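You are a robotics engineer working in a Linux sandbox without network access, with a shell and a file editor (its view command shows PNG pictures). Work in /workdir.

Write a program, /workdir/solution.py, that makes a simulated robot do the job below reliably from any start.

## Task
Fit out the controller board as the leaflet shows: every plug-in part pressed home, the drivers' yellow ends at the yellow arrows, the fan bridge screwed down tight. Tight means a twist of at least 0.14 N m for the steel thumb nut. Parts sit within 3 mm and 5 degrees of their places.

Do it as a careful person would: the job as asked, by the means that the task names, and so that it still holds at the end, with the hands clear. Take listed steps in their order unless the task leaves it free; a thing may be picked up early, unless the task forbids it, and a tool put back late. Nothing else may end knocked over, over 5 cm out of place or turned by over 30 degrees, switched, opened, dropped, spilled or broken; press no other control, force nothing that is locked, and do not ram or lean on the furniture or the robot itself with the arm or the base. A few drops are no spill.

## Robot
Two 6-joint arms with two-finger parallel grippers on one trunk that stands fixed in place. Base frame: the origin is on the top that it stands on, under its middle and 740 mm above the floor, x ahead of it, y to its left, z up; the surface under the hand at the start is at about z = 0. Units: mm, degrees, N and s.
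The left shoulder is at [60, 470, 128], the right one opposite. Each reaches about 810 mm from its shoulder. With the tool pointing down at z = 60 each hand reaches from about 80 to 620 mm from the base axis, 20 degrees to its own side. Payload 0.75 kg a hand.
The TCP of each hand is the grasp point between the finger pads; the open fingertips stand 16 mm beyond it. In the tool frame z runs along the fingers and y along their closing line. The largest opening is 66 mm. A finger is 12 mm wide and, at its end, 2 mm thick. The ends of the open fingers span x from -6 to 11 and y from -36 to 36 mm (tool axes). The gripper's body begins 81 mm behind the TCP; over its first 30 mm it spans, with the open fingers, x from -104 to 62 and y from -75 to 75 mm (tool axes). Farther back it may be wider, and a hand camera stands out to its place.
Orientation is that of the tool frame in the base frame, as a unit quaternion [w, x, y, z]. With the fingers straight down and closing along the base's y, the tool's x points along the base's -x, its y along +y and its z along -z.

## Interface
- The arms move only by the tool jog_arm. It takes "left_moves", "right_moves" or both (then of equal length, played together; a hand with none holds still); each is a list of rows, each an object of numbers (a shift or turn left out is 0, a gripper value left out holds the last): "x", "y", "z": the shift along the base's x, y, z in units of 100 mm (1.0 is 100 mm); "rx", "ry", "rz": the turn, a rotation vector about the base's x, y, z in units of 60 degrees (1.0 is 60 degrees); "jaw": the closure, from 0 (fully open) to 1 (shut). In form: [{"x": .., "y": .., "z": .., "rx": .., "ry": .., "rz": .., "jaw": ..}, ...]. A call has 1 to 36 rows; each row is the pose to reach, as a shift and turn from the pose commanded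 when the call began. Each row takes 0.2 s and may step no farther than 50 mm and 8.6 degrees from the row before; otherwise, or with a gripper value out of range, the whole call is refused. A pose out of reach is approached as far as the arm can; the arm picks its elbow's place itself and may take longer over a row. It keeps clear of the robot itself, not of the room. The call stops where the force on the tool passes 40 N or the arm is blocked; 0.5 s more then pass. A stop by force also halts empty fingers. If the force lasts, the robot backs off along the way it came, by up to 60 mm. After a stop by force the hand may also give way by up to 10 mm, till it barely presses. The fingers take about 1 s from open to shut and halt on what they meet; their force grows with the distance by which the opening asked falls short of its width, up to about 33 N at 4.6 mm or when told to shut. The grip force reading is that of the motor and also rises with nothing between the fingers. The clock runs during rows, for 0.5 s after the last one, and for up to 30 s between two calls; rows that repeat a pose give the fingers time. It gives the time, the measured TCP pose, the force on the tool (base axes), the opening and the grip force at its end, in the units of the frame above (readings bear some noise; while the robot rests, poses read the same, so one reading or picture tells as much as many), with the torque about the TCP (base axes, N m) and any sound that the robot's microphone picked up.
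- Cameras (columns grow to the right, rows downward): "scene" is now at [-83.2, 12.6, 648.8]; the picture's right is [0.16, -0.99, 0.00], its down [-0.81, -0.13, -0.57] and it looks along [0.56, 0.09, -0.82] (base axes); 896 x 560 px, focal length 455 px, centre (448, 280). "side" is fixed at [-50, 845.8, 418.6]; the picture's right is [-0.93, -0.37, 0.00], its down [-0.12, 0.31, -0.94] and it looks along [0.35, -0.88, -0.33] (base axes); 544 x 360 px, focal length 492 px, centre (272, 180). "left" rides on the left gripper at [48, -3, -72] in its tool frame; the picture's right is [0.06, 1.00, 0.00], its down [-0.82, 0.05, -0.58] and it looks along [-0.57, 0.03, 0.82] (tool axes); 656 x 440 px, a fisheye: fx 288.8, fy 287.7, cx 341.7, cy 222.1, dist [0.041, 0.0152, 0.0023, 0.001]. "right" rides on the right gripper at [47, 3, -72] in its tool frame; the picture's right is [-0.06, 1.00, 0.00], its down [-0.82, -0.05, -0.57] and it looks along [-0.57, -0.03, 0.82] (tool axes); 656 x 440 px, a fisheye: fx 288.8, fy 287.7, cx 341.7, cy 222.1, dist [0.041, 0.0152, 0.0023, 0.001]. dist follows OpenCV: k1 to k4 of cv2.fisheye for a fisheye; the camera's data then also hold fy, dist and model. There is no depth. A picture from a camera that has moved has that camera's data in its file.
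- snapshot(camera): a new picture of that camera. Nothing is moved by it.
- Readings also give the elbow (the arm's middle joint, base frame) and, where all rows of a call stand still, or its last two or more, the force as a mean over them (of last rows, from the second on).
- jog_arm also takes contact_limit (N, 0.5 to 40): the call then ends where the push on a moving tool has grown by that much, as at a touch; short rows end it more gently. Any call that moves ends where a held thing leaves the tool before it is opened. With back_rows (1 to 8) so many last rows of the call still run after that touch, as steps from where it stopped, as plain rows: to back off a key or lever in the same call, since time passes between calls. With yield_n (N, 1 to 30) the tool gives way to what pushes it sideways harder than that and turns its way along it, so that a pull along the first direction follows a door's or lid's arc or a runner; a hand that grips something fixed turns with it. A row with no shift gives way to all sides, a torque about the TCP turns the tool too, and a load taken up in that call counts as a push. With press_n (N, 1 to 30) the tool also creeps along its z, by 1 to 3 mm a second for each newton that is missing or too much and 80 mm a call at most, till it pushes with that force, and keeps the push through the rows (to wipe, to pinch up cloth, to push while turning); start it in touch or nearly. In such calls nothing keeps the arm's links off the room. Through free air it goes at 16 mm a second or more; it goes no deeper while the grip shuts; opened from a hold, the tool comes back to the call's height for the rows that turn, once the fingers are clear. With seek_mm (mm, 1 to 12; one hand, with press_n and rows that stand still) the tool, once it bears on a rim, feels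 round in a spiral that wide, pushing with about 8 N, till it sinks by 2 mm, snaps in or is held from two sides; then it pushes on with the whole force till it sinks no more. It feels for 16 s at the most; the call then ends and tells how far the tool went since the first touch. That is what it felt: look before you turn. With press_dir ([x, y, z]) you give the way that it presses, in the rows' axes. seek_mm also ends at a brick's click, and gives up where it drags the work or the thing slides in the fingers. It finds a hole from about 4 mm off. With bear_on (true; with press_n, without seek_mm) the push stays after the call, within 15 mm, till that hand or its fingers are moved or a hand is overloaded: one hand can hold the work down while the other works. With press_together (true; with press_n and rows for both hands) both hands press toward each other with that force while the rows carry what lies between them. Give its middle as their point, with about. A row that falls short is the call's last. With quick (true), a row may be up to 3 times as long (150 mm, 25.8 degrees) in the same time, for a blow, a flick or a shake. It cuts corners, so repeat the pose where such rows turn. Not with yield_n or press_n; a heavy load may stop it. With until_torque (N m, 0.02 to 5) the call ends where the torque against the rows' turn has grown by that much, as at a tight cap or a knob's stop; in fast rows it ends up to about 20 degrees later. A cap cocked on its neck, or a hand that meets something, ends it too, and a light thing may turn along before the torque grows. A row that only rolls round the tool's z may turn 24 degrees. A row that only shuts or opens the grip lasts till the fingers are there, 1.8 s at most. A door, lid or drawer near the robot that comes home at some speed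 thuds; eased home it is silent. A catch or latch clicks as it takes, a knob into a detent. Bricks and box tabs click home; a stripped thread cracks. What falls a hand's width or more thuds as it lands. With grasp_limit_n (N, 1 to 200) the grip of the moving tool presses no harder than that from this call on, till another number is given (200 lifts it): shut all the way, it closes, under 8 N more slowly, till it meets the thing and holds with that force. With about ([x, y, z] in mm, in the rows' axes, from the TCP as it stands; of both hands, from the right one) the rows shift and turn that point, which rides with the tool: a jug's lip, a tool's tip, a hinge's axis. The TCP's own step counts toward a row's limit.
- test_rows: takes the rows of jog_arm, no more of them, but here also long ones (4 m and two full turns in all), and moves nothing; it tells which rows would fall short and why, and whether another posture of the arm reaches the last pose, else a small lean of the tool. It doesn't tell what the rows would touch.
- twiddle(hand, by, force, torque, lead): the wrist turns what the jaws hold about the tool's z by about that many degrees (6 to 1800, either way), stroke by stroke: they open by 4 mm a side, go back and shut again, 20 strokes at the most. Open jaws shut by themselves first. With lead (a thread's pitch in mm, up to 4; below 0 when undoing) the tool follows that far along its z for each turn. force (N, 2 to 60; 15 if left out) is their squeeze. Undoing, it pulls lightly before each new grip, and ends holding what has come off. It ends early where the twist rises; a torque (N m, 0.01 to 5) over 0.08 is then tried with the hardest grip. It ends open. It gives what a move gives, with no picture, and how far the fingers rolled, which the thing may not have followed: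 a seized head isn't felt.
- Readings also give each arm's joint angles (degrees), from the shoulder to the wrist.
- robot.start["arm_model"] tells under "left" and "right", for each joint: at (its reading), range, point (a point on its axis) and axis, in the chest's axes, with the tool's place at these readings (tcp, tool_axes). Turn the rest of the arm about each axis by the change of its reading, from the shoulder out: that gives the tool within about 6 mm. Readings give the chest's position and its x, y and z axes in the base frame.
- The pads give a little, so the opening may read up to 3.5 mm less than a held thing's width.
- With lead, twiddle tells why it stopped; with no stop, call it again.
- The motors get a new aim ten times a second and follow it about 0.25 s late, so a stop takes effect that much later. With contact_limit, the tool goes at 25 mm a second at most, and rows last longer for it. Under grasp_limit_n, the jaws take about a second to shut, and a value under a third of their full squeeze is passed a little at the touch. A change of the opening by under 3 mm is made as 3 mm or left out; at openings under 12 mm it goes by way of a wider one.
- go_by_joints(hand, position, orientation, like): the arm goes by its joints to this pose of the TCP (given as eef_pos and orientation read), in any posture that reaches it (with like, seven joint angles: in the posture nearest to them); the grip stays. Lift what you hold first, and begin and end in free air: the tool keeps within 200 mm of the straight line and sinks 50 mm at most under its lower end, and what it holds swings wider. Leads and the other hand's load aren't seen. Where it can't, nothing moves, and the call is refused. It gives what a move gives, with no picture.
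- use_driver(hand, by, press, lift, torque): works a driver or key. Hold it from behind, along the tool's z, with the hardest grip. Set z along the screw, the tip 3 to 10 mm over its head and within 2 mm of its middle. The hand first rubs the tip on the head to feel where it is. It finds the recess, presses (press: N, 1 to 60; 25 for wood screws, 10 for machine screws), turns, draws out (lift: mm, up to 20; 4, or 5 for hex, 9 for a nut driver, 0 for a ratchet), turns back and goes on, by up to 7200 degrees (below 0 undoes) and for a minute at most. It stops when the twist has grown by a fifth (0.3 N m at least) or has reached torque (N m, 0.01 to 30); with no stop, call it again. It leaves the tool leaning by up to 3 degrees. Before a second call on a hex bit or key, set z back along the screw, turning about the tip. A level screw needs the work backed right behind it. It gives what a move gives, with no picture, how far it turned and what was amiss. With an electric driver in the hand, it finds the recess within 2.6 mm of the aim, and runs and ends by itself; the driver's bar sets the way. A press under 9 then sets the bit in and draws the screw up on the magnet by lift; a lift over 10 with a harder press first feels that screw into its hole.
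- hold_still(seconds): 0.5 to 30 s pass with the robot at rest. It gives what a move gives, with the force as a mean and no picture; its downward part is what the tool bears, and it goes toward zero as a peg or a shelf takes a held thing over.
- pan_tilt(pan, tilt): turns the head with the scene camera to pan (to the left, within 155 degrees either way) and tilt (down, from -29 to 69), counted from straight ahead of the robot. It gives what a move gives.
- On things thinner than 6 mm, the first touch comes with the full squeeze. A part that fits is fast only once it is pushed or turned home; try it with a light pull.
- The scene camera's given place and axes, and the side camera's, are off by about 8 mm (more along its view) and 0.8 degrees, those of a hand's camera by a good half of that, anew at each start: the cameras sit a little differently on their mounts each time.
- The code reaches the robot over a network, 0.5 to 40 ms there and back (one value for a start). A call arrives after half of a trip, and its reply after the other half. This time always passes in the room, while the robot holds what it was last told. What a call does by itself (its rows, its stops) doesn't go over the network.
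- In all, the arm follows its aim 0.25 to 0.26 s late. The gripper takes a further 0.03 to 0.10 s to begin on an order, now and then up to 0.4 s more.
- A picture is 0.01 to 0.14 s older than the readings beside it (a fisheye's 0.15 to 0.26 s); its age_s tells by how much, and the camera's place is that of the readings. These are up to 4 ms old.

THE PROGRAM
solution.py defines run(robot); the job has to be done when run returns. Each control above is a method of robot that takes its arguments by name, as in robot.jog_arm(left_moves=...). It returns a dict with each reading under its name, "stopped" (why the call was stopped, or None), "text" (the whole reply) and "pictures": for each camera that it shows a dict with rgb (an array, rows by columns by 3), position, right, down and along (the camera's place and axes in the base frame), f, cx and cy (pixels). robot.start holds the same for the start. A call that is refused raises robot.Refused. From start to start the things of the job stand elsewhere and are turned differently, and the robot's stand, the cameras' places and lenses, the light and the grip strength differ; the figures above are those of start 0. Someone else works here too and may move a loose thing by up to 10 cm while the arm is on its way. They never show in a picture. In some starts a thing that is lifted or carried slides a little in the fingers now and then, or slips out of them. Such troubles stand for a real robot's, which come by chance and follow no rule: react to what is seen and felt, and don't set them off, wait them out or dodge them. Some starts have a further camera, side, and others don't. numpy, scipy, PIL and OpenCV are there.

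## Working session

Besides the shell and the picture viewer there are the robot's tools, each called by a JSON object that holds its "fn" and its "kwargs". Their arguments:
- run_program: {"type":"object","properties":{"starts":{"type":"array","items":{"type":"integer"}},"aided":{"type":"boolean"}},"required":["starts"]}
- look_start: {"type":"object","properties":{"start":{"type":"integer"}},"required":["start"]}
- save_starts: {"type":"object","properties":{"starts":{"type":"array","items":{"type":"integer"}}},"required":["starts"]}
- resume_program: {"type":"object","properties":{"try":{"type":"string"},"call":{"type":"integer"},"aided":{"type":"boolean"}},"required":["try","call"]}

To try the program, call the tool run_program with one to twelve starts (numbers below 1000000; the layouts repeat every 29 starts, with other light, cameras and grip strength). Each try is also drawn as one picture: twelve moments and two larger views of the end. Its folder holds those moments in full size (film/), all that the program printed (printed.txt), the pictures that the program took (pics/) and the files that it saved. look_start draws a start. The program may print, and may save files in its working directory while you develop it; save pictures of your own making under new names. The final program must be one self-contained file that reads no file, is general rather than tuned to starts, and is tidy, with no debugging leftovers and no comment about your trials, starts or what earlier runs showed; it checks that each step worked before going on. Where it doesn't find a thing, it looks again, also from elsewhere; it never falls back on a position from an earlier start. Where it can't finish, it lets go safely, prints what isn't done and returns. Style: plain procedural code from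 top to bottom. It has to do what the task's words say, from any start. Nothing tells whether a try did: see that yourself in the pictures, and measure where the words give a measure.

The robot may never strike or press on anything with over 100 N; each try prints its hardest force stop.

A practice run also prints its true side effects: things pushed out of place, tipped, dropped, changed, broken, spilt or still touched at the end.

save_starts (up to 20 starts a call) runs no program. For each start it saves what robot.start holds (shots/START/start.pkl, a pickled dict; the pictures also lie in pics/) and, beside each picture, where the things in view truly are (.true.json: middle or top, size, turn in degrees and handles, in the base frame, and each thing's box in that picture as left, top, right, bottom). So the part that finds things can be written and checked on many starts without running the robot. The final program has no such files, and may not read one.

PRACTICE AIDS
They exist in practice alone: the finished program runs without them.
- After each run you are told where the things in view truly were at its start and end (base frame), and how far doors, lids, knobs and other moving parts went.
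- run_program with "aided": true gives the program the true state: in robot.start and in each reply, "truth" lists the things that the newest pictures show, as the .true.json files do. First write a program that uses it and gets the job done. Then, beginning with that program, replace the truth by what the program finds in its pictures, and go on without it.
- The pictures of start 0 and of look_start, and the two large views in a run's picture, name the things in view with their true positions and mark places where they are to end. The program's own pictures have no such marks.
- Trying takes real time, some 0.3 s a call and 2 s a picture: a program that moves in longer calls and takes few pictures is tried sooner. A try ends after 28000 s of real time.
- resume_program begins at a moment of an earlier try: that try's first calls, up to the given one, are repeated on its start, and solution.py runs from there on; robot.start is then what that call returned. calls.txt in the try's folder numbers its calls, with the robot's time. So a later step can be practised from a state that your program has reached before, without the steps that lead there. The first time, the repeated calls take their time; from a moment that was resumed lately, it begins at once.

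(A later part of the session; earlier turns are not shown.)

```bash
cd /workdir; cat src/f_search.py src/b_models.py
```

```text
# ---------------------------------------------------------------- telling paints apart

LEVELS = 32


def paint_table():
    """For each paint, how likely each colour is under any shade and sheen; the last row is for unknown things."""
    random = np.random.default_rng(1)
    count, rows = 60000, []
    for (*colour, shade, gleam), shiny in zip(PAINTS.values(), SHINY):
        chances = random.random((3, count, 1))
        light = (np.array(colour) / 255) ** 2.2 * np.exp(random.normal(0, shade, (count, 1)))
        light *= np.exp(random.normal(0, 0.04 + 0.08 * np.ptp(colour) / max(colour) + 0.05 * shiny, (count, 3)))
        light *= np.where(chances[0] < 0.25 * shiny, 1.5 * (PAINT_COLOURS[0] / 255) ** 2.2, 1)
        light *= np.where(chances[1] < 0.15, random.uniform(0.1, 0.7, (count, 1)), 1)
        light += random.exponential(gleam, (count, 1)) * np.where(chances[2] < 0.15, 10, 1)
        counts = np.bincount(colour_cells(255 * light ** (1 / 2.2) + random.normal(0, 2.5, (count, 3))), minlength=LEVELS ** 3)
        rows.append(gaussian_filter(counts.reshape((LEVELS,) * 3) / count, 0.6, mode="reflect").ravel() + 2e-7)
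    unknown = gaussian_filter(np.mean(rows, 0).reshape((LEVELS,) * 3), 1.0, mode="reflect").ravel()
    return np.array([*rows, unknown], np.float32)


def colour_cells(colours):
    levels = (np.sqrt(np.clip(colours, 0, 244) / 245) * LEVELS).astype(int)
    return (levels[..., 0] * LEVELS + levels[..., 1]) * LEVELS + levels[..., 2]


PAINT_TABLE = paint_table()


def background_odds(cells, paints, error=1.5):
    """How likely each pixel's colour is if it shows what is known to be there, allowing for small errors of place."""
    odds = 0.1 * PAINT_TABLE[-1][cells]
    for paint in np.unique(paints):
        share = np.minimum(2 * blur((paints == paint).astype(np.float32), error), 1)
        odds += 0.9 * share * PAINT_TABLE[paint][cells]
    return odds


def paint_evidence(cells, background, paint):
    return np.log(np.clip(PAINT_TABLE[paint, cells] / background, 0.08, 12))


# ---------------------------------------------------------------- finding how a part lies

PATCH, PATCH_CELL, SAMPLES, BEARINGS = 128, 0.55, 72, 8
FLAT_TURNS = np.array([frame(up, np.roll(up, 1)).T for up in (X, -X, Y, -Y, Z, -Z)])
# For each round of the search: poses kept, offspring of each, their shake (mm), their twist (radians) and the maps' softness.
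STAGES = [(644, 4, 3.0, 0.05, 3), (200, 8, 2.2, 0.14, 3), (100, 12, 1.3, 0.12, 2),
          (50, 20, 0.9, 0.09, 2), (25, 30, 0.5, 0.06, 1), (14, 40, 0.3, 0.035, 1)]


def sphere_points(count):
    heights = 1 - (2 * np.arange(count) + 1) / count
    angles = np.arange(count) * np.pi * (3 - np.sqrt(5))
    return np.c_[np.sqrt(1 - heights ** 2)[:, None] * np.c_[np.cos(angles), np.sin(angles)], heights]


ASPECT_DIRECTIONS = sphere_points(260)


@functools.cache
def aspects(kind):
    """For each direction to look from: evenly spread points of the faces and of the edges that are seen."""
    shape, random, rows = SHAPES[kind], np.random.default_rng(2), []
    steps = np.linspace(-shape.radius, shape.radius, 44)
    flat = np.stack(np.meshgrid(steps, steps), -1).reshape(-1, 2)
    edges = shape.edges
    planes = shape.seen.planes[edges.solids[:, None], edges.faces]
    for direction in ASPECT_DIRECTIONS:
        eye = shape.middle + 150 * direction
        rays = unit(shape.middle + flat @ frame(direction, X + 0.3 * Y)[:, :2].T - eye)
        ranges, solids, _ = cast(shape.seen, eye, rays)
        hit = np.nonzero(solids >= 0)[0]
        faces = hit[np.linspace(0, len(hit) - 1, SAMPLES).astype(int)]
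        facing = (planes[..., :3] @ eye > planes[..., 3]).sum(1)
        clear = cast(shape.seen, eye, unit(edges.points - eye))[0] > norm(edges.points - eye, axis=1) - 0.5
        weights = edges.lengths * norm(np.cross(edges.tangents, direction), axis=1) * clear
        weights *= np.where(edges.rounded, facing == 1, facing > 0) * np.where(facing == 1, 1, 0.6) * shape.boldness
        chosen = np.searchsorted(np.cumsum(weights), (np.arange(SAMPLES) + random.random()) / SAMPLES * weights.sum())
        rows.append((eye + rays[faces] * ranges[faces, None], shape.paints[solids[faces]], len(hit) * (steps[1] - steps[0]) ** 2,
                     edges.points[chosen], edges.tangents[chosen], weights.sum()))
    faces, paints, areas, points, tangents, lengths = (np.array(column) for column in zip(*rows))
    return Record(points=(np.concatenate([faces, points], 1) - shape.middle).astype(np.float32), paints=paints,
                  areas=areas, tangents=tangents.astype(np.float32), lengths=lengths)


def make_patch(view, centre, known, scale=1):
    """A view redrawn as seen straight toward centre, with what known things lead one to expect in it."""
    eye = view.pose[:3, 3]
    depth = norm(centre - eye)
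    axes = frame(centre - eye, view.pose[:3, 0])
    steps = (np.arange(PATCH) - (PATCH - 1) / 2) * PATCH_CELL * scale
    rays = unit(np.stack([*np.meshgrid(steps, steps), np.full((PATCH, PATCH), depth)], -1)) @ axes.T
    pixels = pixels_of(view, eye + rays)
    colours = sample(view.smooth, pixels)
    hits = trace([*known, *view.fingers], eye, rays.reshape(-1, 3))
    paints = hits.paints.reshape(PATCH, PATCH)
    cells = colour_cells(colours)
    hidden = (paints == PAINT_NAMES.index("finger")) & (hits.ranges.reshape(PATCH, PATCH) < depth - 22 * scale)
    usable = cv2.erode(((sample(view.valid, pixels) > 0.99) & ~hidden).astype(np.uint8), np.ones((5, 5))).astype(np.float32)
    tones = blur(np.sqrt(colours + np.float32(4)), 0.8)
    slopes = np.stack([cv2.Sobel(tones, cv2.CV_32F, *order, scale=1 / 8) for order in ((1, 0), (0, 1))], -1)
    angles = np.arange(BEARINGS) * np.pi / BEARINGS
    strengths = norm(slopes @ np.array([-np.sin(angles), np.cos(angles)], np.float32), axis=2)
    strengths = np.maximum(strengths - 0.6 * np.roll(strengths, BEARINGS // 2, 2), 0)
    lines = strengths ** 2 / (strengths ** 2 + (0.8 * view.grain) ** 2)
    expected = cv2.dilate((cv2.morphologyEx(hits.paints.reshape(PATCH, PATCH).astype(np.uint8), cv2.MORPH_GRADIENT, np.ones((3, 3))) > 0).astype(np.uint8), np.ones((3, 3)))
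    lines = (lines * (1 - 0.5 * expected[..., None]) - 0.25) * usable[..., None]
    return Record(scale=scale, eye=eye, axes=axes, depth=depth, rays=rays, cells=cells, usable=usable, lines=lines,
                  ranges=hits.ranges.reshape(PATCH, PATCH), background=background_odds(cells, paints))


def patch_maps(patch, kind, softness):
    """The evidence for each paint of a kind of part, and for edges of each bearing, blurred by softness."""
    paints = np.zeros((len(PAINTS), PATCH, PATCH), np.float32)
    for paint in np.unique(SHAPES[kind].paints):
        paints[paint] = blur(paint_evidence(patch.cells, patch.background, paint) * patch.usable, 0.5 * softness)
    spread = cv2.dilate(patch.lines, cv2.getStructuringElement(cv2.MORPH_ELLIPSE, (2 * int(softness) + 1,) * 2))
    return paints.ravel(), np.moveaxis(blur(spread, 0.6 * softness), 2, 0).ravel()


def quick_scores(kind, patches, maps, turns, middles):
    table, total = aspects(kind), 0
    for patch, (paints, lines) in zip(patches, maps):
        aspect = (np.einsum("hij,hi->hj", turns, patch.eye - middles) @ ASPECT_DIRECTIONS.T).argmax(1)
        into = (turns.transpose(0, 2, 1) @ patch.axes).astype(np.float32)
        points = table.points[aspect] @ into + ((middles - patch.eye) @ patch.axes).astype(np.float32)[:, None]
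        spots = points[..., :2] * (np.float32(patch.depth / PATCH_CELL / patch.scale) / points[..., 2:]) + np.float32(PATCH / 2)
        spots = np.clip(spots, 0, PATCH - 1).astype(np.int32)
        spots = spots[..., 1] * PATCH + spots[..., 0]
        seen = points[..., 2] < patch.ranges.ravel()[spots] + 4
        tangents = table.tangents[aspect] @ into[:, :, :2]
        bearings = np.rint(np.arctan2(tangents[..., 1], tangents[..., 0]) * (BEARINGS / np.pi)).astype(np.int32) % BEARINGS
        faces = paints[table.paints[aspect] * PATCH ** 2 + spots[:, :SAMPLES]] * seen[:, :SAMPLES]
        edges = lines[bearings * PATCH ** 2 + spots[:, SAMPLES:]] * seen[:, SAMPLES:]
        nearness = (patch.depth / points[:, 0, 2]) ** 2
        total = total + nearness * (faces.mean(1) * table.areas[aspect] + 4 * patch.scale * edges.mean(1) * table.lengths[aspect])
    return total / len(patches)


def lowest_points(kind, turns, middles):
    shape = SHAPES[kind]
    return (turns[:, 2] @ (shape.corners - shape.middle).T).min(1) + middles[:, 2]


def evolve(kind, patches, turns, middles, stages, freedom=np.eye(6)):
    """Shakes poses ever more finely, as far as freedom lets them move, and keeps those that agree best with the patches."""
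    random = np.random.default_rng(3)
    for keep, brood, shake, twist, softness in stages:
        maps = [patch_maps(patch, kind, softness) for patch in patches]
        steps = random.normal(size=(keep, brood, 6)) * np.repeat([shake * patches[0].scale, twist], 3) @ freedom
        steps[:, 0] = 0
        turns = Rotation.from_rotvec(steps[..., 3:].reshape(-1, 3)).as_matrix() @ np.repeat(turns[:keep], brood, 0)
        middles = (middles[:keep, None] + steps[..., :3]).reshape(-1, 3)
        middles[:, 2] -= np.minimum(lowest_points(kind, turns, middles), 0)
        scores = quick_scores(kind, patches, maps, turns, middles).reshape(keep, brood)
        best = np.arange(keep) * brood + scores.argmax(1)
        best = best[np.argsort(-scores.max(1))]
        turns, middles = turns[best], middles[best]
        repeats = np.tril(likeness(kind, turns, turns) > np.cos(1.5 * twist + 0.1), -1).any(1)
        order = np.argsort(repeats, kind="stable")
        turns, middles = turns[order], middles[order]
    return [pose(turn, middle - turn @ SHAPES[kind].middle) for turn, middle in zip(turns[:6], middles)]


def likely_poses(kind, patches, centre):
    """The few poses of a part near centre that agree best with the patches, by a search over all its turns."""
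    yaws = Rotation.from_rotvec(np.outer(np.arange(24) * np.pi / 12, Z)).as_matrix()
    turns = np.r_[(yaws[:, None] @ FLAT_TURNS).reshape(-1, 3, 3), Rotation.random(500, np.random.default_rng(4)).as_matrix()]
    return evolve(kind, patches, turns, np.tile(centre, (len(turns), 1)), STAGES)


def nearby_poses(kind, patches, guess, freedom=np.eye(6)):
    """The few poses near a guess that agree best with the patches."""
    turns, middles = np.tile(guess[:3, :3], (100, 1, 1)), np.tile(carry(guess, SHAPES[kind].middle), (100, 1))
    return evolve(kind, patches, turns, middles, [(100, 6, 3, 0.35, 3), *STAGES[2:]], freedom)[:4]


def likeness(kind, first, second):
    """The cosine of the angle between turns, where turns that a part's symmetry makes alike count as the same."""
    axes = np.einsum("aik,bik->abk", first, second)
    if kind == "nut":
        return axes[..., 2]
    sideways = axes[..., 0] + axes[..., 1]
    return (axes[..., 2] + (sideways if kind == "driver" else np.abs(sideways)) - 1) / 2


def refine(thing, views, known, reaches=(3, 2, 1.5, 1.2), prior=np.diag(np.repeat([3, 0.15], 3) ** -2.0), anchor=None):
    """Moves a thing till its edges meet those in the views. Returns the share of its edges that were met."""
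    first = thing.pose if anchor is None else anchor
    for number, reach in enumerate(reaches):
        if number % 2 == 0:
            seen = [visible_edges(view, thing, known) for view in views]
        matrix, pull = prior, prior @ step_between(thing.pose, first)
        met = total = 0
        for view, edges in zip(views, seen):
            if len(edges.index):
                misses, weights, moves = edge_terms(view, thing.pose, edges, reach)
                weights = weights * thing.shape.boldness[edges.index]
                met += np.sum(weights * tapered(misses, 1.5))
                total += np.sum(np.minimum(edges.spans, 6) / 6 * thing.shape.boldness[edges.index])
                weighted = moves.T * weights * tapered(misses, 1.2 * reach) / 0.5 ** 2
                matrix, pull = matrix + weighted @ moves, pull + weighted @ misses
        thing.pose = nudged(thing.pose, np.linalg.solve(matrix, pull))
    thing.certainty = matrix
    return FAINTNESS.get(thing.kind, 1) * met / max(total, 1)


def exact_score(thing, patches):
    """The evidence of the colours for a thing, in mm2 a view, from drawing it into the patches."""
    total = 0
    for patch in patches:
        hits = trace([thing], patch.eye, patch.rays.reshape(-1, 3))
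        own = (hits.things == 0) & (hits.ranges < patch.ranges.ravel() + 1)
        evidence = paint_evidence(patch.cells.ravel()[own], patch.background.ravel()[own], hits.paints[own])
        total += evidence @ patch.usable.ravel()[own] * PATCH_CELL ** 2
    return total / len(patches)


def judged(kind, places, views, known, patches, **options):
    """The best of some guesses at a part's pose, each refined. Its trust is above zero as far as it is really there."""
    found = []
    for place in places:
        thing = Record(kind=kind, shape=SHAPES[kind], pose=place)
        thing.met = refine(thing, views, known, **options)
        colour = exact_score(thing, patches)
        thing.score = colour / FAINTNESS.get(kind, 1) ** 2 + 900 * thing.met
        thing.colour = colour / (2.5 * (thing.shape.radius / patches[0].scale) ** 2)
        thing.trust = (thing.met - 0.25) * np.clip(thing.colour, 0.25, 1) * (1.5 if kind == "driver" else 1)
        found.append(thing)
    return max(found, key=lambda thing: thing.score)


def rests(thing, known):
    """Whether a part lies on something, without its body being sunk into anything."""
    points = carry(thing.pose, thing.shape.edges.points)
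    near = [other for other in known if norm(centre_of(other) - centre_of(thing)) < other.shape.radius + thing.shape.radius]
    gaps = np.min([points[:, 2]] + [clearance(other.shape.bulk, carry(inverse(other.pose), points)) for other in near], 0)
    return gaps.min() < 2.5 and np.quantile(gaps[thing.shape.edges.points[:, 2] >= 0], 0.03) > -2.5


def fit_part(kind, centre, views, known, guesses=(), least_colour=-np.inf):
    """The part of this kind that lies near centre, as the views show it. A poor fit is searched round if its colours speak for it."""
    patches = [make_patch(view, centre, known, 4 if kind == "bridge" else 1) for view in views]
    found = judged(kind, [*guesses, *likely_poses(kind, patches, centre)], views, known, patches)
    if found.met < 0.55 and found.colour > least_colour:
        middle = found.shape.middle
        flips = [found.pose @ shift(*middle) @ pose(turn_about(axis, 180)) @ shift(*-middle) for axis in (X, Y)]
        nearby = [place for first in (found.pose, *flips, *guesses) for place in nearby_poses(kind, patches, first)[:3]]
        found = judged(kind, [found.pose, *nearby], views, known, patches)
    if not rests(found, known):
        found.trust *= 0.4
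    return found


# ---------------------------------------------------------------- the things of the job

# Each paint's red, green and blue, how much its shade varies and how much it gleams.
PAINTS = {
    "mat": (77, 110, 159, 0.28, 0.001), "holder": (188, 189, 189, 0.38, 0.013), "pcb": (30, 98, 56, 0.3, 0.05),
    "steel": (135, 138, 141, 0.45, 0.2), "brass": (80, 85, 20, 0.8, 0.004), "yellow": (185, 160, 25, 0.5, 0.04),
    "socket": (52, 54, 51, 1.2, 0.002), "hole": (36, 36, 35, 1.5, 0.002), "red socket": (127, 48, 41, 0.4, 0.025),
    "blue socket": (48, 81, 135, 0.6, 0.006), "green socket": (47, 98, 57, 0.8, 0.004), "teal": (68, 107, 118, 0.3, 0.003),
    "orange socket": (125, 66, 20, 0.8, 0.015), "finger": (30, 30, 29, 0.9, 0.002), "black": (46, 47, 47, 1.2, 0.003),
    "navy": (48, 82, 155, 0.85, 0.004), "groove": (20, 34, 68, 0.9, 0.002), "purple": (69, 43, 105, 0.45, 0.03),
    "gold": (125, 100, 35, 0.7, 0.018), "copper": (85, 56, 38, 1.0, 0.008), "red": (185, 42, 33, 0.45, 0.03),
    "blue": (54, 114, 200, 0.42, 0.018), "green": (76, 155, 94, 0.55, 0.006), "orange": (188, 104, 52, 0.55, 0.03),
    "grey": (152, 153, 156, 0.45, 0.003), "cream": (171, 166, 154, 0.55, 0.04), "tray": (151, 37, 36, 0.55, 0.005),
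    "paper": (209, 212, 204, 0.6, 0.009), "wood": (215, 185, 135, 0.35, 0.002)}
PAINT_NAMES = list(PAINTS)
PAINT_COLOURS = np.array(list(PAINTS.values()))[:, :3]
SHINY = np.array([name in ("steel", "brass", "gold", "copper") for name in PAINTS])

PCB_TOP, SOCKET_TOP, POST_TOP, STUD_TOP = 12.0, 22.0, 47.7, 66.5
DRIVER_SOCKETS = [(36, 48), (36, 16), (36, -16), (36, -48)]
POSTS = [(36, 80), (36, -80)]
SOCKETS = {"red fuse": (-6, 70), "blue fuse": (-6, 26), "relay": (-6, -22), "memory stick": (-6, -70),
           "green plug": (-44, 55), "orange plug": (-44, 0), "black plug": (-44, -55)}
STICK_POCKET = (-22, -26.2, 16)
PLUG_WIDTHS = {"green plug": 20, "orange plug": 15, "black plug": 10}


def socket_solids(x, y, length, width, heights, paint, slots):
    """A block with slots (offset in y, length, width) marked on its top."""
    top = heights[1]
    return [block(x, y, length, width, heights, paint)] + \
        [block(x, y + offset, along, across, (top - 0.5, top + 0.03), "hole", "mark") for offset, along, across in slots]


def board_solids():
    heights = (PCB_TOP, SOCKET_TOP)
    solids = [block(0, 0, 130.5, 198.5, (0, 10.3), "steel"), block(0, 0, 123.7, 191.7, (10.3, PCB_TOP), "pcb"),
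              block(0, 0, 175.2, 23.2, (0, 2.7), "steel")]
    solids += [cylinder(x, 0, 4.8, (2.7, 6), "steel") for x in (-77, 77)]
    for x, y in DRIVER_SOCKETS:
        solids += socket_solids(x, y, 23.8, 18.8, heights, "socket", [(6.35, 20, 2.3), (-6.35, 20, 2.3)])
        solids.append(prism([(15.8, y - 7.5), (23.1, y), (15.8, y + 7.5)], (PCB_TOP - 0.5, PCB_TOP + 0.03), "yellow", "mark"))
    for colour in ("red", "blue"):
        solids += socket_solids(*SOCKETS[colour + " fuse"], 10.8, 23.8, heights, colour + " socket", [(0, 2.2, 16)])
    solids += socket_solids(*SOCKETS["relay"], 17.8, 25.8, heights, "socket", [(6.5, 7.8, 2.3), (-6.5, 7.8, 2.3)])
    solids += socket_solids(*SOCKETS["memory stick"], 9.8, 17.8, heights, "socket", [(0, 6, 13.6)])
    for name, paint in zip(PLUG_WIDTHS, ("green socket", "orange socket", "socket")):
        width = PLUG_WIDTHS[name]
        solids += socket_solids(*SOCKETS[name], 11.8, width + 4.1, heights, paint, [(0, 7.9, width + 0.7)])
    for x, y in POSTS:
        solids += [cylinder(x, y, 4.8, (PCB_TOP, POST_TOP), "brass"), cylinder(x, y, 2.3, (POST_TOP, STUD_TOP), "steel")]
    return solids + [cylinder(-44, y, 3.9, (PCB_TOP, 20.5), "black") for y in (85, -85)]


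def driver_holder_solids():
    solids = [block(0, 0, 169.8, 100, (0, 5.6), "holder")]
    for y in (26, -26):
        for x in (0, 50):
            solids += socket_solids(x, y, 27.6, 22.6, (5.6, 11.9), "holder", [(6.35, 20, 2.3), (-6.35, 20, 2.3)])
        solids.append(cylinder(-55, y, 2, (5.6, 10), "holder"))
    return solids


def plug_holder_solids():
    heights = (5.6, 14)
    solids = [block(0, 0, 169.8, 100, (0, 5.6), "holder")]
    for y in (26, -26):
        solids += socket_solids(-62, y, 9.8, 24, heights, "holder", [(0, 2.2, 16)])
    solids += socket_solids(-22, 26, 15.4, 23, heights, "holder", [(6.5, 7.8, 2.3), (-6.5, 7.8, 2.3)])
    solids += socket_solids(*STICK_POCKET[:2], 13.6, 20.5, (5.6, 16), "holder", [(0, 6, 13.6)])
    for x, y, width in ((22, 26, 20), (22, -26, 15), (64, 0, 10)):
        solids += socket_solids(x, y, 15.5, width + 8.2, heights, "holder", [(0, 7.9, width + 0.7)])
    return solids


def bridge_solids():
    solids = [block(0, 0, 44, 183.6, (0, 6), "teal"), block(0, 0, 39.2, 39.2, (6, 21), "black"),
              cylinder(0, 0, 8.3, (20.5, 21.03), "steel", "mark")]
    solids += [cylinder(0, y, 2.9, (-0.03, 6.03), "hole", "mark") for y in (80, -80)]
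    return solids + [cylinder(x, y, 2.6, (20.5, 21.03), "steel", "mark", 8) for x in (16, -16) for y in (16, -16)]


def rest_solids():
    return [block(0, 0, 30, 150, (0, 3), "holder")] + [block(0, y, 50, 10, (0, 12), "holder") for y in (56, -56)]


def tray_solids():
    return [block(0, 0, 170, 100, (0, 2), "tray")] + [block(x, 0, 2, 100, (2, 24), "tray") for x in (84, -84)] \
        + [block(0, y, 166, 2, (2, 24), "tray") for y in (49, -49)]


def leaflet_solids():
    """A leaning sheet and the room behind it, from its lower edge."""
    return [loft([(0, -210, 0), (200, -210, 0), (200, 210, 0), (0, 210, 0)],
                 [(152, -210, 260), (200, -210, 260), (200, 210, 260), (152, 210, 260)], "paper")]


def bench_solids():
    """The bare top beside the mat, from the mat's edge."""
    return [box((-400, 400), (-300, 0), (-1, 0.05), "wood", "mark"), box((-400, 400), (-300, 0), (-2, -1), "wood", "hull")]


def finger_solids(side):
    """A finger in the tool's frame when the jaws are shut."""
    sections = [[(x, side * y, z) for x, y in ((x0, y0), (x1, y0), (x1, y1), (x0, y1))] for x0, x1, y0, y1, z in
                ((-1.7, 8.2, 0, 2, 16.3), (-19.3, 17.4, 5, 25.7, -32), (-26, 30, 6.5, 26, -42), (-26, 31, 8, 26, -81))]
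    return [loft(near, far, "finger") for near, far in zip(sections, sections[1:])]


# A part's frame has its origin where it bears on its socket, and the board's axes once it is home.

def driver_solids():
    solids = [box((-5.2, 10.1), (-7.6, 7.6), (2.4, 4.05), "purple"), box((-10.2, -5.2), (-7.6, 7.6), (2.35, 4.95), "yellow"),
              box((-4.5, 9.4), (-6.35, 6.35), (4.05, 17), "navy")]
    solids += [block(2.45, y, 13.96, 1.6, (7, 17.03), "groove", "mark") for y in (np.arange(4) - 1.5) * 2.85]
    for y in (-6.35, 6.35):
        solids += [block(0, y, 20.15, 2.45, (0, 2.4), "black"), block(0, y, 18.6, 0.9, (-6.1, 0), "gold", "hull")]
        solids += [block(x, y, 0.8, 0.8, (-6.1, 0), "gold", "mark") for x in (np.arange(8) - 3.5) * 2.54]
    return solids


def fuse_solids(paint):
    return [block(0, 0, 4.6, 18.8, (0, 12.2), paint)] + [block(0, y, 0.5, 5.4, (-6.8, 0), "steel") for y in (-4.65, 4.65)]


def relay_solids():
    return [block(0, 0, 14.9, 22.8, (0, 24.8), "grey")] + [block(0, y, 6.1, 1, (-7.9, 0), "copper") for y in (-6.5, 6.5)]


def stick_solids():
    return [block(0, 0, 7.5, 16, (0.8, 33), "cream"), block(0, 0, 4.5, 12, (-9.6, 0.8), "steel")]


def plug_solids(paint, width):
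    solids = [block(0, 0, 11.7, width, (0, 13.9), paint), block(0, 0, 6.4, width - 0.75, (-8.1, 0), paint)]
    for y in np.arange(2.5 - width / 2, width / 2, 5):
        solids += [box((-5.88, 5.88), (y - 1.45, y + 1.45), (4.15, 7.45), "hole", "mark"),
                   cylinder(0, y, 1.6, (13.5, 13.93), "steel", "mark", 8)]
    return solids


def nut_solids():
    return [cylinder(0, 0, 9.65, (4, 13.1), "steel", sides=16), cylinder(0, 0, 7, (0, 4), "steel"),
            cylinder(0, 0, 2.9, (12.5, 13.13), "hole", "mark"), cylinder(0, 0, 2.7, (-0.03, 0.5), "hole", "mark")]


PART_SOLIDS = {"driver": driver_solids(), "red fuse": fuse_solids("red"), "blue fuse": fuse_solids("blue"),
               "relay": relay_solids(), "memory stick": stick_solids(), "nut": nut_solids(),
               **{name: plug_solids(name.split()[0], width) for name, width in PLUG_WIDTHS.items()}}
SHAPES = {kind: make_shape(solids, 2.0) for kind, solids in PART_SOLIDS.items()}
SHAPES.update({kind: make_shape(solids, 5.0) for kind, solids in (
    ("board", board_solids()), ("driver holder", driver_holder_solids()), ("plug holder", plug_holder_solids()),
    ("bridge", bridge_solids()), ("rest", rest_solids()), ("tray", tray_solids()), ("leaflet", leaflet_solids()),
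    ("bench", bench_solids()))})
FAINTNESS = {"memory stick": 2.0}
FINGERS = {side: make_shape(finger_solids(side), 3.0) for side in (1, -1)}


def make_thing(kind, place):
    return Record(kind=kind, shape=SHAPES[kind], pose=place)


def centre_of(thing):
    return carry(thing.pose, thing.shape.middle)
```

```bash
cd /workdir; cat src/n_fit.py src/o_run.py
```

```text
# ---------------------------------------------------------------- putting parts home

JOINT_STIFFNESS = np.array([65, 400, 340, 15, 55, 15])
SEAT_HEIGHT, HARDEST_PUSH = POST_TOP + 6, 32
THREAD_PITCH, STROKE, TIGHT_TWIST = 0.8, 275, 0.22


def push(job, arm, tool, force, rows=8):
    """Takes the tool to a pose, aiming each joint on by what it takes to press against this force there."""
    first, goal = arm.joints, joints_to(arm, tool, arm.joints)
    at, points, axes = chain(arm, goal)
    torques = np.cross(axes, carry(at, TIP) - points) @ -force / 1000
    sides = np.sign(torques) * (np.abs(torques) > 0.2)
    aim = goal + arm.leads[:, 0] + sides * arm.leads[:, 1] + np.degrees(torques / JOINT_STIFFNESS)
    start = first + arm.leads[:, 0]
    reply = play(job, arm, [chain(arm, start + (aim - start) * min(1, k / rows))[0] for k in range(1, rows + 4)])
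    open("push.txt", "a").write(repr([np.round(v, 3).tolist() for v in (force, aim - arm.joints, arm.leads[:, 0], arm.joints, reply[arm.hand + "_contact_force"], reply[arm.hand + "_torque"])]) + "\n")  # dev
    return reply


def bear_down(job, arm, tool):
    """Presses the fingertips down toward a pose, harder step by step and evening out the sideways push, till they go no deeper."""
    asked, last = 12.0 * Z, np.inf
    for _ in range(8):
        reply = push(job, arm, tool, asked)
        miss, felt = tip_miss(arm, tool), np.array(reply[arm.hand + "_contact_force"])
        log(job, "push %.0f" % asked[2], miss, "F", felt, "asked", asked, "gap", arm.gap, sounds(job))  # dev
        if reply["stopped"] or felt[2] > HARDEST_PUSH or miss[2] < -2.5 or (miss[2] < 1.2 and last - miss[2] < 0.15 and felt[2] > 20):
            break
        asked[2] += np.clip(1.2 * (HARDEST_PUSH + 1 - felt[2]), 3, 10)
        asked[:2] += np.clip(0.8 * (miss[:2] - felt[:2]), -5, 5)
        last = miss[2]
    ease_off(job, arm)


def ease_off(job, arm):
    play(job, arm, [resting_command(arm)])


def handiest(job, tools, gap):
    """The index of the tool pose that the left hand has most room for, among things and in its joints."""
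    arm = job.arms["left"]
    return np.argmax(np.minimum(reach_room(arm, tools), 40) + 3 * side_room(room_maps(job), carry_each(tools, finger_points(gap))))


def line_up(job, arm, goal, heights):
    """Brings the held part down to each height over its goal in turn, by the hand's pictures. Returns whether it got there."""
    for height in heights:
        if arm.held.kind == "bridge":
            sight_bridge(job, arm)
        else:
            look(job, arm)
        if not still_holds(arm):
            return False
        tool = shift(0, 0, height) @ goal @ inverse(arm.held.in_hand)
        way = distance(tool, tool_at(arm))
        if way > 2 and not glide(job, arm, tool, 8 if way > 8 else 1.5):
            return False
        if not settle(job, arm, tool, 0.35 if height == heights[-1] else 0.8, 4) and job.reply["stopped"]:
            return False
        log(job, "lined", height, tip_miss(arm, tool), "%.1f deg" % angle_between(tool_at(arm), tool), "fix", deg(arm.fix.step))  # dev
    return True


def part_miss(arm, goal):
    return (tool_at(arm) @ arm.held.in_hand)[:3, 3] - goal[:3, 3]


def lower(job, arm, goal, height):
    """Lowers the held part toward a height over its goal; the arm gives way if it lands sooner. Returns the height reached."""
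    glide(job, arm, shift(0, 0, height) @ goal @ inverse(arm.held.in_hand), 1.2, touching=True)
    log(job, "lowered to %.1f" % height, part_miss(arm, goal), "F", job.reply["left_contact_force"], sounds(job))  # dev
    return part_miss(arm, goal)[2]


def enter(job, arm, goal, rim, width, nudge=0):
    """Lowers the held part past the height at which it could land on a rim, feeling round if it does. Returns whether it is past."""
    if lower(job, arm, goal, rim - 4) > rim - 2 and nudge:
        push(job, arm, shift(0, 0, rim - 4) @ goal @ inverse(arm.held.in_hand), nudge * Z)
        log(job, "nudged", part_miss(arm, goal), job.reply["left_contact_force"])  # dev
    if part_miss(arm, goal)[2] > rim - 2:
        play(job, arm, [arm.command] * 10, press_n=10, seek_mm=width, press_dir=[0, 0, -1])
        look(job, arm)
        log(job, "looked", part_miss(arm, goal))  # dev
    miss = part_miss(arm, goal)
    return still_holds(arm) and miss[2] < rim - 1.5 and norm(miss[:2]) < 3.5


def plug_in(job, arm, goal):
    """Pushes the held part into its socket. Returns whether it is in."""
    pins = -arm.held.shape.corners[:, 2].min()
    if not line_up(job, arm, goal, (pins + 4, pins + 1.2)) or not enter(job, arm, goal, pins, 3, 4):
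        return False
    bear_down(job, arm, shift(*(0.5 * part_miss(arm, goal) * [1, 1, 0])) @ goal @ inverse(arm.held.in_hand))
    look(job, arm)
    log(job, "pushed", part_miss(arm, goal))  # dev
    return part_miss(arm, goal)[2] < pins - 2.2


def set_on_studs(job, arm, goal):
    """Lowers the held bridge over its studs. Returns whether it lies on the posts."""
    studs = STUD_TOP - POST_TOP
    if not line_up(job, arm, goal, (studs + 5, studs + 2, studs + 1.5)):
        return False
    checkpoint(job, "lined bridge", goal=goal)  # dev
    return enter(job, arm, goal, studs, 2) and sight_bridge(job, arm) \
        and lower(job, arm, goal, studs - 8) < studs - 6 and lower(job, arm, goal, -1) < 2


def set_on_stud(job, arm, goal):
    """Slides the held nut over its stud down to the thread. Returns whether it is there."""
    stud = STUD_TOP - SEAT_HEIGHT
    if not line_up(job, arm, goal, (stud + 4, stud + 1.2)):
        return False
    checkpoint(job, "lined nut", goal=goal)  # dev
    return enter(job, arm, goal, stud, 3) and lower(job, arm, goal, 3.5) < stud - 4.5


def lift_out(job, arm, goal):
    """Draws the held part straight up from its place. Returns whether it came."""
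    height = {"bridge": STUD_TOP - POST_TOP, "nut": STUD_TOP - SEAT_HEIGHT}.get(arm.held.kind, 8) + 4
    glide(job, arm, shift(0, 0, height - part_miss(arm, goal)[2]) @ tool_at(arm), 2, touching=True)
    log(job, "lifted out", part_miss(arm, goal), "F", job.reply["left_contact_force"], "gap", arm.gap)  # dev
    return part_miss(arm, goal)[2] > height - 6


def spin(job, arm, axis):
    """One stroke that turns the tool clockwise about an upright axis, bearing down a little. It ends where the twist rises."""
    first, path = tool_at(arm), [arm.joints]
    for angle in np.linspace(0, STROKE, 35)[1:]:
        screw = pose(turn_about(-Z, angle), -Z * (THREAD_PITCH * angle / 360 + min(1, angle / 45)))
        path.append(joints_to(arm, shift(*axis) @ screw @ shift(*-axis) @ first, path[-1]))
    return drive(job, arm, path[1:], holds=0, until_torque=0.1)


def tighten(job, seat):
    """Turns the nut on a stud down, stroke by stroke, and then tight. Returns whether it took the full twist down there."""
    arm, turned, seated, tight = job.arms["left"], 0, False, False
    tool = pose(frame(-Z, X), seat[:3, 3] + (6.5 + TIP[2]) * Z)
    tool = tool @ pose(turn_about(Z, joints_to(arm, tool, UPRIGHT_WRIST)[5] - STROKE / 2))
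    open_hand(job, arm, 29)
    if not hover(job, arm, room_maps(job), tool, Z):
        return False
    for height in (16, 0):
        look(job, arm)
        glide(job, arm, shift(0, 0, height) @ tool, 6)
    look(job, arm)
    for _ in range(16):
        settle(job, arm, tool, 0.5, 3)
        set_jaws(job, arm, 0)
        if not 15 < arm.gap < 21:
            break
        if seated:
            reply = take_reply(job, job.robot.twiddle(hand="left", by=60, force=30, lead=THREAD_PITCH, torque=TIGHT_TWIST))
            rejoin(job, arm)
            seated, tight = False, "torque" in (reply["stopped"] or "")
            log(job, "twiddle", reply["stopped"], tip_miss(arm, tool), check(job, make_thing("nut", seat), True))  # dev
        else:
            first = arm.joints[5]
            seated = bool(spin(job, arm, seat[:3, 3])["stopped"])
            turned += first - arm.joints[5]
            log(job, "stroke %.0f" % turned, seated, carry(tool_at(arm), Z * TIP[2]) - seat[:3, 3], "gap", arm.gap, "q", arm.joints.round())  # dev
        if tight:
            break
        set_jaws(job, arm, 28)
        swing(job, arm, joints_to(arm, tool, arm.joints))
    set_jaws(job, arm, 29)
    leave(job, arm)
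    return tight


def goal_for_held(job, goals):
    """The goal that the left hand can best bring its part to as it holds it, or None if it needs another grip."""
    arm = job.arms["left"]
    tools = np.array(goals) @ inverse(arm.held.in_hand)
    index = handiest(job, tools, arm.held.width + 4)
    room = side_room(room_maps(job), carry(tools[index], finger_points(arm.held.width)))
    log(job, "goal slant %.0f room %.1f" % (slants(tools[index]), room))  # dev
    if slants(tools[index]) < (12 if arm.held.kind == "nut" else 42) and room > -2 and reach_room(arm, tools[index]) > 0:
        return goals[index]


def put_in_place(job, goals):
    """Brings the part in the left hand to its place and leaves it there. Returns whether it did."""
    arm = job.arms["left"]
    fit = {"bridge": set_on_studs, "nut": set_on_stud}.get(arm.held.kind, plug_in)
    for _ in range(3):
        if not (sight_bridge(job, arm) if arm.held.kind == "bridge" else show_held(job)):
            break
        goal = goal_for_held(job, goals)
        if goal is None or not hover(job, arm, room_maps(job), shift(0, 0, 12) @ goal @ inverse(arm.held.in_hand), Z):
            break
        if fit(job, arm, goal) or (still_holds(arm) and not lift_out(job, arm, goal)):
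            thing = let_go(job, arm, 5)
            thing.pose = goal
            log(job, "left", check(job, thing, True))  # dev
            return True
        arm.failures.append(goal @ inverse(arm.held.in_hand))
        if not still_holds(arm):
            break
        withdraw(job, arm, Z)
    return False


def press_home(job, thing, goal):
    """Presses on the top of a part that stands in its socket, with the fingertips shut. Returns how high over home it felt it."""
    arm, top, reach = job.arms["left"], GRIP_BLOCKS[thing.kind][0][2][1], 0.3 * np.ptp(thing.shape.corners[:, :2], axis=0)
    high_side = np.r_[np.clip(90 * thing.pose[2, :2], -reach, reach), top]
    turns = [turn_about(Z, angle) @ frame(-Z, tool_at(arm)[:3, 0]) for angle in (0, 45, -45, 90, -90, 135, -135, 180)]
    tools = np.array([pose(turn, carry(thing.pose, high_side) - turn @ TIP) for turn in turns])
    tool, height = tools[handiest(job, shift(0, 0, 4) @ tools, 0)], np.inf
    if hover(job, arm, room_maps(job), shift(0, 0, 8) @ tool, Z):
        set_jaws(job, arm, 0)
        look(job, arm)
        glide(job, arm, shift(0, 0, 4) @ tool, 8)
        settle(job, arm, shift(0, 0, 4) @ tool, 0.6, 2)
        glide(job, arm, shift(0, 0, -1) @ tool, 1.5, touching=True)
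        tool = pose(tool[:3, :3], carry(goal, high_side) - tool[:3, :3] @ TIP)
        bear_down(job, arm, tool)
        height = tip_miss(arm, tool)[2]
        log(job, "eased %.1f" % height, tip_miss(arm, tool), "F", job.reply["left_contact_force"])  # dev
        leave(job, arm)
    return height


def nearest_goal(thing, goals):
    return min(goals, key=lambda goal: angle_between(goal, thing.pose))


def misfit(thing, goals):
    """How far a thing is from the nearest of its goals: sideways and upward in mm, and in degrees."""
    goal = nearest_goal(thing, goals)
    offset = carry(thing.pose, (0, 0, 3)) - carry(goal, (0, 0, 3))
    tilt = np.degrees(np.arccos(min(1, thing.pose[:3, 2] @ goal[:3, 2])))
    return norm(offset[:2]), offset[2], tilt if thing.kind == "nut" else angle_between(goal, thing.pose)


# ---------------------------------------------------------------- the job

def task_list(board):
    """The leaflet's steps in order: each part's kind and the poses that it may end in."""
    tasks = [("driver", [board @ shift(x, y, SOCKET_TOP)]) for x, y in DRIVER_SOCKETS]
    for kind in ("blue fuse", "red fuse", "relay", "memory stick", "green plug", "orange plug", "black plug"):
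        goal = board @ shift(*SOCKETS[kind], SOCKET_TOP)
        tasks.append((kind, [goal] if kind == "memory stick" else [goal, goal @ HALF_TURN]))
    bridge = board @ shift(POSTS[0][0], 0, POST_TOP)
    tasks.append(("bridge", [bridge, bridge @ HALF_TURN]))
    return tasks + [("nut", [board @ pose(turn_about(Z, turn), (x, y, SEAT_HEIGHT)) for turn in range(0, 360, 30)]) for x, y in POSTS]


def loose(job, kind):
    """The parts of a kind that are not fitted yet: first those that stand upright and have given no trouble."""
    things = [thing for thing in job.things if thing.kind == kind and not any(thing is other for other in job.fitted)]
    return sorted(things, key=lambda thing: 3 * sum(norm(centre_of(thing) - spot) < 12 for spot in job.troubles)
                  - thing.pose[2, 2] - getattr(thing, "trust", 1))


def look_again(job):
    job.surveys += 1
    turn = 25 * job.surveys % 90 - 40
    take_stock(job, [view for arm in job.arms.values() for view in survey(job, arm, job.board.pose, turn)])


def best_plan(job, thing, goals):
    """How to take a part: straight to its place, by way of the right hand, or first to a free spot. None if there is no way."""
    maps = room_maps(job, thing)
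    finals = fitting_grips(job, maps, thing.kind, goals)
    plan = direct_plan(job, maps, thing, finals)
    if (plan is None or plan.worth < 2) and thing.kind != "bridge":
        plan = max(filter(None, [plan, handover_plan(job, maps, thing, finals)]), key=lambda plan: plan.worth, default=None)
    if plan is None or (plan.worth < 1.1 and not any(norm(centre_of(thing) - spot) < 12 for spot in job.free_spots)):
        plan = moving_plan(job, maps, thing) or plan
    return plan


def fetch(job, kind, goals):
    """One step toward having a part of this kind in the left hand, held so that it can be put home."""
    right = job.arms["right"]
    if right.held:
        if not hand_over(job, fitting_grips(job, room_maps(job), kind, goals)):
            log(job, "handover failed")  # dev
            put_away(job, right)
        return
    if job.lost_at is not None:
        point, job.lost_at = job.lost_at, None
        search_near(job, kind, point)
    if not loose(job, kind):
        look_again(job)
        return
    thing = inspect(job, loose(job, kind)[0])
    if thing is None:
        return
    plan = best_plan(job, thing, goals)
    if plan is None:
        log(job, "no plan")  # dev
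        checkpoint(job, "no plan", thing=thing)  # dev
        job.troubles.append(centre_of(thing))
        return
    log(job, "plan", plan.arm.hand, "aside" * plan.aside, "worth %.2f hold %.2f margin %.1f slant %.0f width %.1f" % (plan.worth, plan.pick.holds, plan.pick.margins, slants(plan.pick.at), plan.pick.widths), "up", thing.pose[2, :3])  # dev
    if not take_up(job, plan.arm, thing, plan.pick):
        log(job, "take failed")  # dev
        job.troubles.append(centre_of(thing))
        plan.arm.failures.append(plan.pick.at)
    elif plan.aside:
        put_away(job, plan.arm)


def is_home(job, thing, goals, checks):
    """Turns a nut tight, or looks whether a part is home, pressing it first if it was not at earlier checks. Returns it if all is well."""
    if thing.kind == "nut":
        return thing if tighten(job, goals[0]) else None
    felt = press_home(job, thing, nearest_goal(thing, goals)) if checks and thing.kind != "bridge" else 0
    found = inspect(job, thing, nearest_goal(thing, goals) if abs(felt) < 2 else None)
    if found is None:
        return None
    aside, up, turn = misfit(found, goals)
    log(job, "SEAT", thing.kind, "felt %.1f aside %.1f up %.1f turn %.1f" % (felt, aside, up, turn), check(job, found, True))  # dev
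    return found if aside < 2 and up < 0.5 + 0.12 * checks and turn < 2.5 + 0.5 * checks else None


def do_task(job, kind, goals):
    """Works on one step of the leaflet till it is done. Returns whether it is."""
    left, checks, troubles = job.arms["left"], 0, len(job.troubles)
    checkpoint(job, "task " + kind); log(job, "=== task", len(job.fitted), kind)  # dev
    for arm in job.arms.values():
        arm.bumps = []
    for _ in range(24):
        placed = [thing for thing in loose(job, kind) if np.all(np.less(misfit(thing, goals), (3, 8, 10)))]
        if left.held:
            checks = 0
            if not put_in_place(job, goals):
                log(job, "put failed")  # dev
                put_away(job, left)
        elif placed and checks < 5:
            thing = is_home(job, placed[0], goals, checks)
            checks += 1
            if thing:
                job.fitted.append(thing)
                return True
        elif len(job.troubles) > troubles + 1 and not job.arms["right"].held:
            troubles = len(job.troubles)
            look_again(job)
        else:
            fetch(job, kind, goals)
    return False


def is_done(job, kind, goals):
    return any(thing.kind == kind and misfit(thing, goals)[0] < 5 for thing in job.fitted)


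def review(job, hidden=()):
    """Looks over the fitted parts, but for some hidden kinds. Any that no longer seems to sit right counts as loose again."""
    views = [view for y in (45, -45) for view in close_views(job, carry(job.board.pose, (0, y, 25)), (-110, 0, 110), 175, 25)]
    for thing in [thing for thing in job.fitted if thing.kind not in hidden]:
        goals = next(goals for kind, goals in job.tasks if kind == thing.kind and misfit(thing, goals)[0] < 5)
        near, known, seen = best_views(views, centre_of(thing), 4), known_but(job, thing), make_thing(thing.kind, thing.pose)
        if len(near) > 1:
            seen.met, seen.trust = refine(seen, near, known), 1
            seen = squared_up(seen, nearest_goal(thing, goals), near, known)
            log(job, "review", thing.kind, "met %.2f" % seen.met, np.round(misfit(seen, goals), 1), check(job, seen), shots=(near, seen, known))  # dev
            if seen.met < 0.27 * FAINTNESS.get(thing.kind, 1) or np.any(np.greater(misfit(seen, goals), (2, 0.9, 4))):
                job.fitted = [other for other in job.fitted if other is not thing]


def work_through(job, tasks):
    """Does those of the steps that are not done, in their order. Returns whether all are."""
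    return all(is_done(job, kind, goals) or do_task(job, kind, goals) for kind, goals in tasks)


def begin(robot):
    return Record(robot=robot, arms={hand: make_arm(robot.start, hand) for hand in ("left", "right")}, reply=robot.start, grid=None,
                  board=None, surroundings=[], things=[], fitted=[], tasks=[], troubles=[], free_spots=[], phantoms=[], surveys=0,
                  lost_at=None)


def stand_down(job):
    """Lays down what the hands still hold and takes them clear of the work."""
    for arm in job.arms.values():
        if arm.held:
            put_away(job, arm)
    for arm in job.arms.values():
        if not go_home(job, arm, room_maps(job)):
            withdraw(job, arm, Z)
            go_home(job, arm, room_maps(job))


def run(robot):
    job = begin(robot)
    try:
        views = first_survey(job)
        job.tasks = task_list(job.board.pose)
        take_stock(job, views)
        pickle.dump(dict(views=[slim(v) for v in views], truth=job.robot.truth), open("survey.pkl", "wb"))  # dev
        del views
        plugging = [task for task in job.tasks if task[0] not in ("bridge", "nut")]
        if work_through(job, plugging):
            review(job)
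            if work_through(job, job.tasks):
                review(job, ("driver", "bridge", "nut"))
                work_through(job, job.tasks)
    except (robot.Refused, ArithmeticError, LookupError, TypeError, ValueError, cv2.error) as trouble:
        print("Had to stop:", trouble)
        open("log.txt", "a").write("EXC " + __import__("traceback").format_exc())  # dev
    stand_down(job)
    undone = [kind for kind, goals in job.tasks if not is_done(job, kind, goals)] if job.tasks else ["all"]
    print("Not done: " + ", ".join(undone) if undone else "The board is fitted out.")
```

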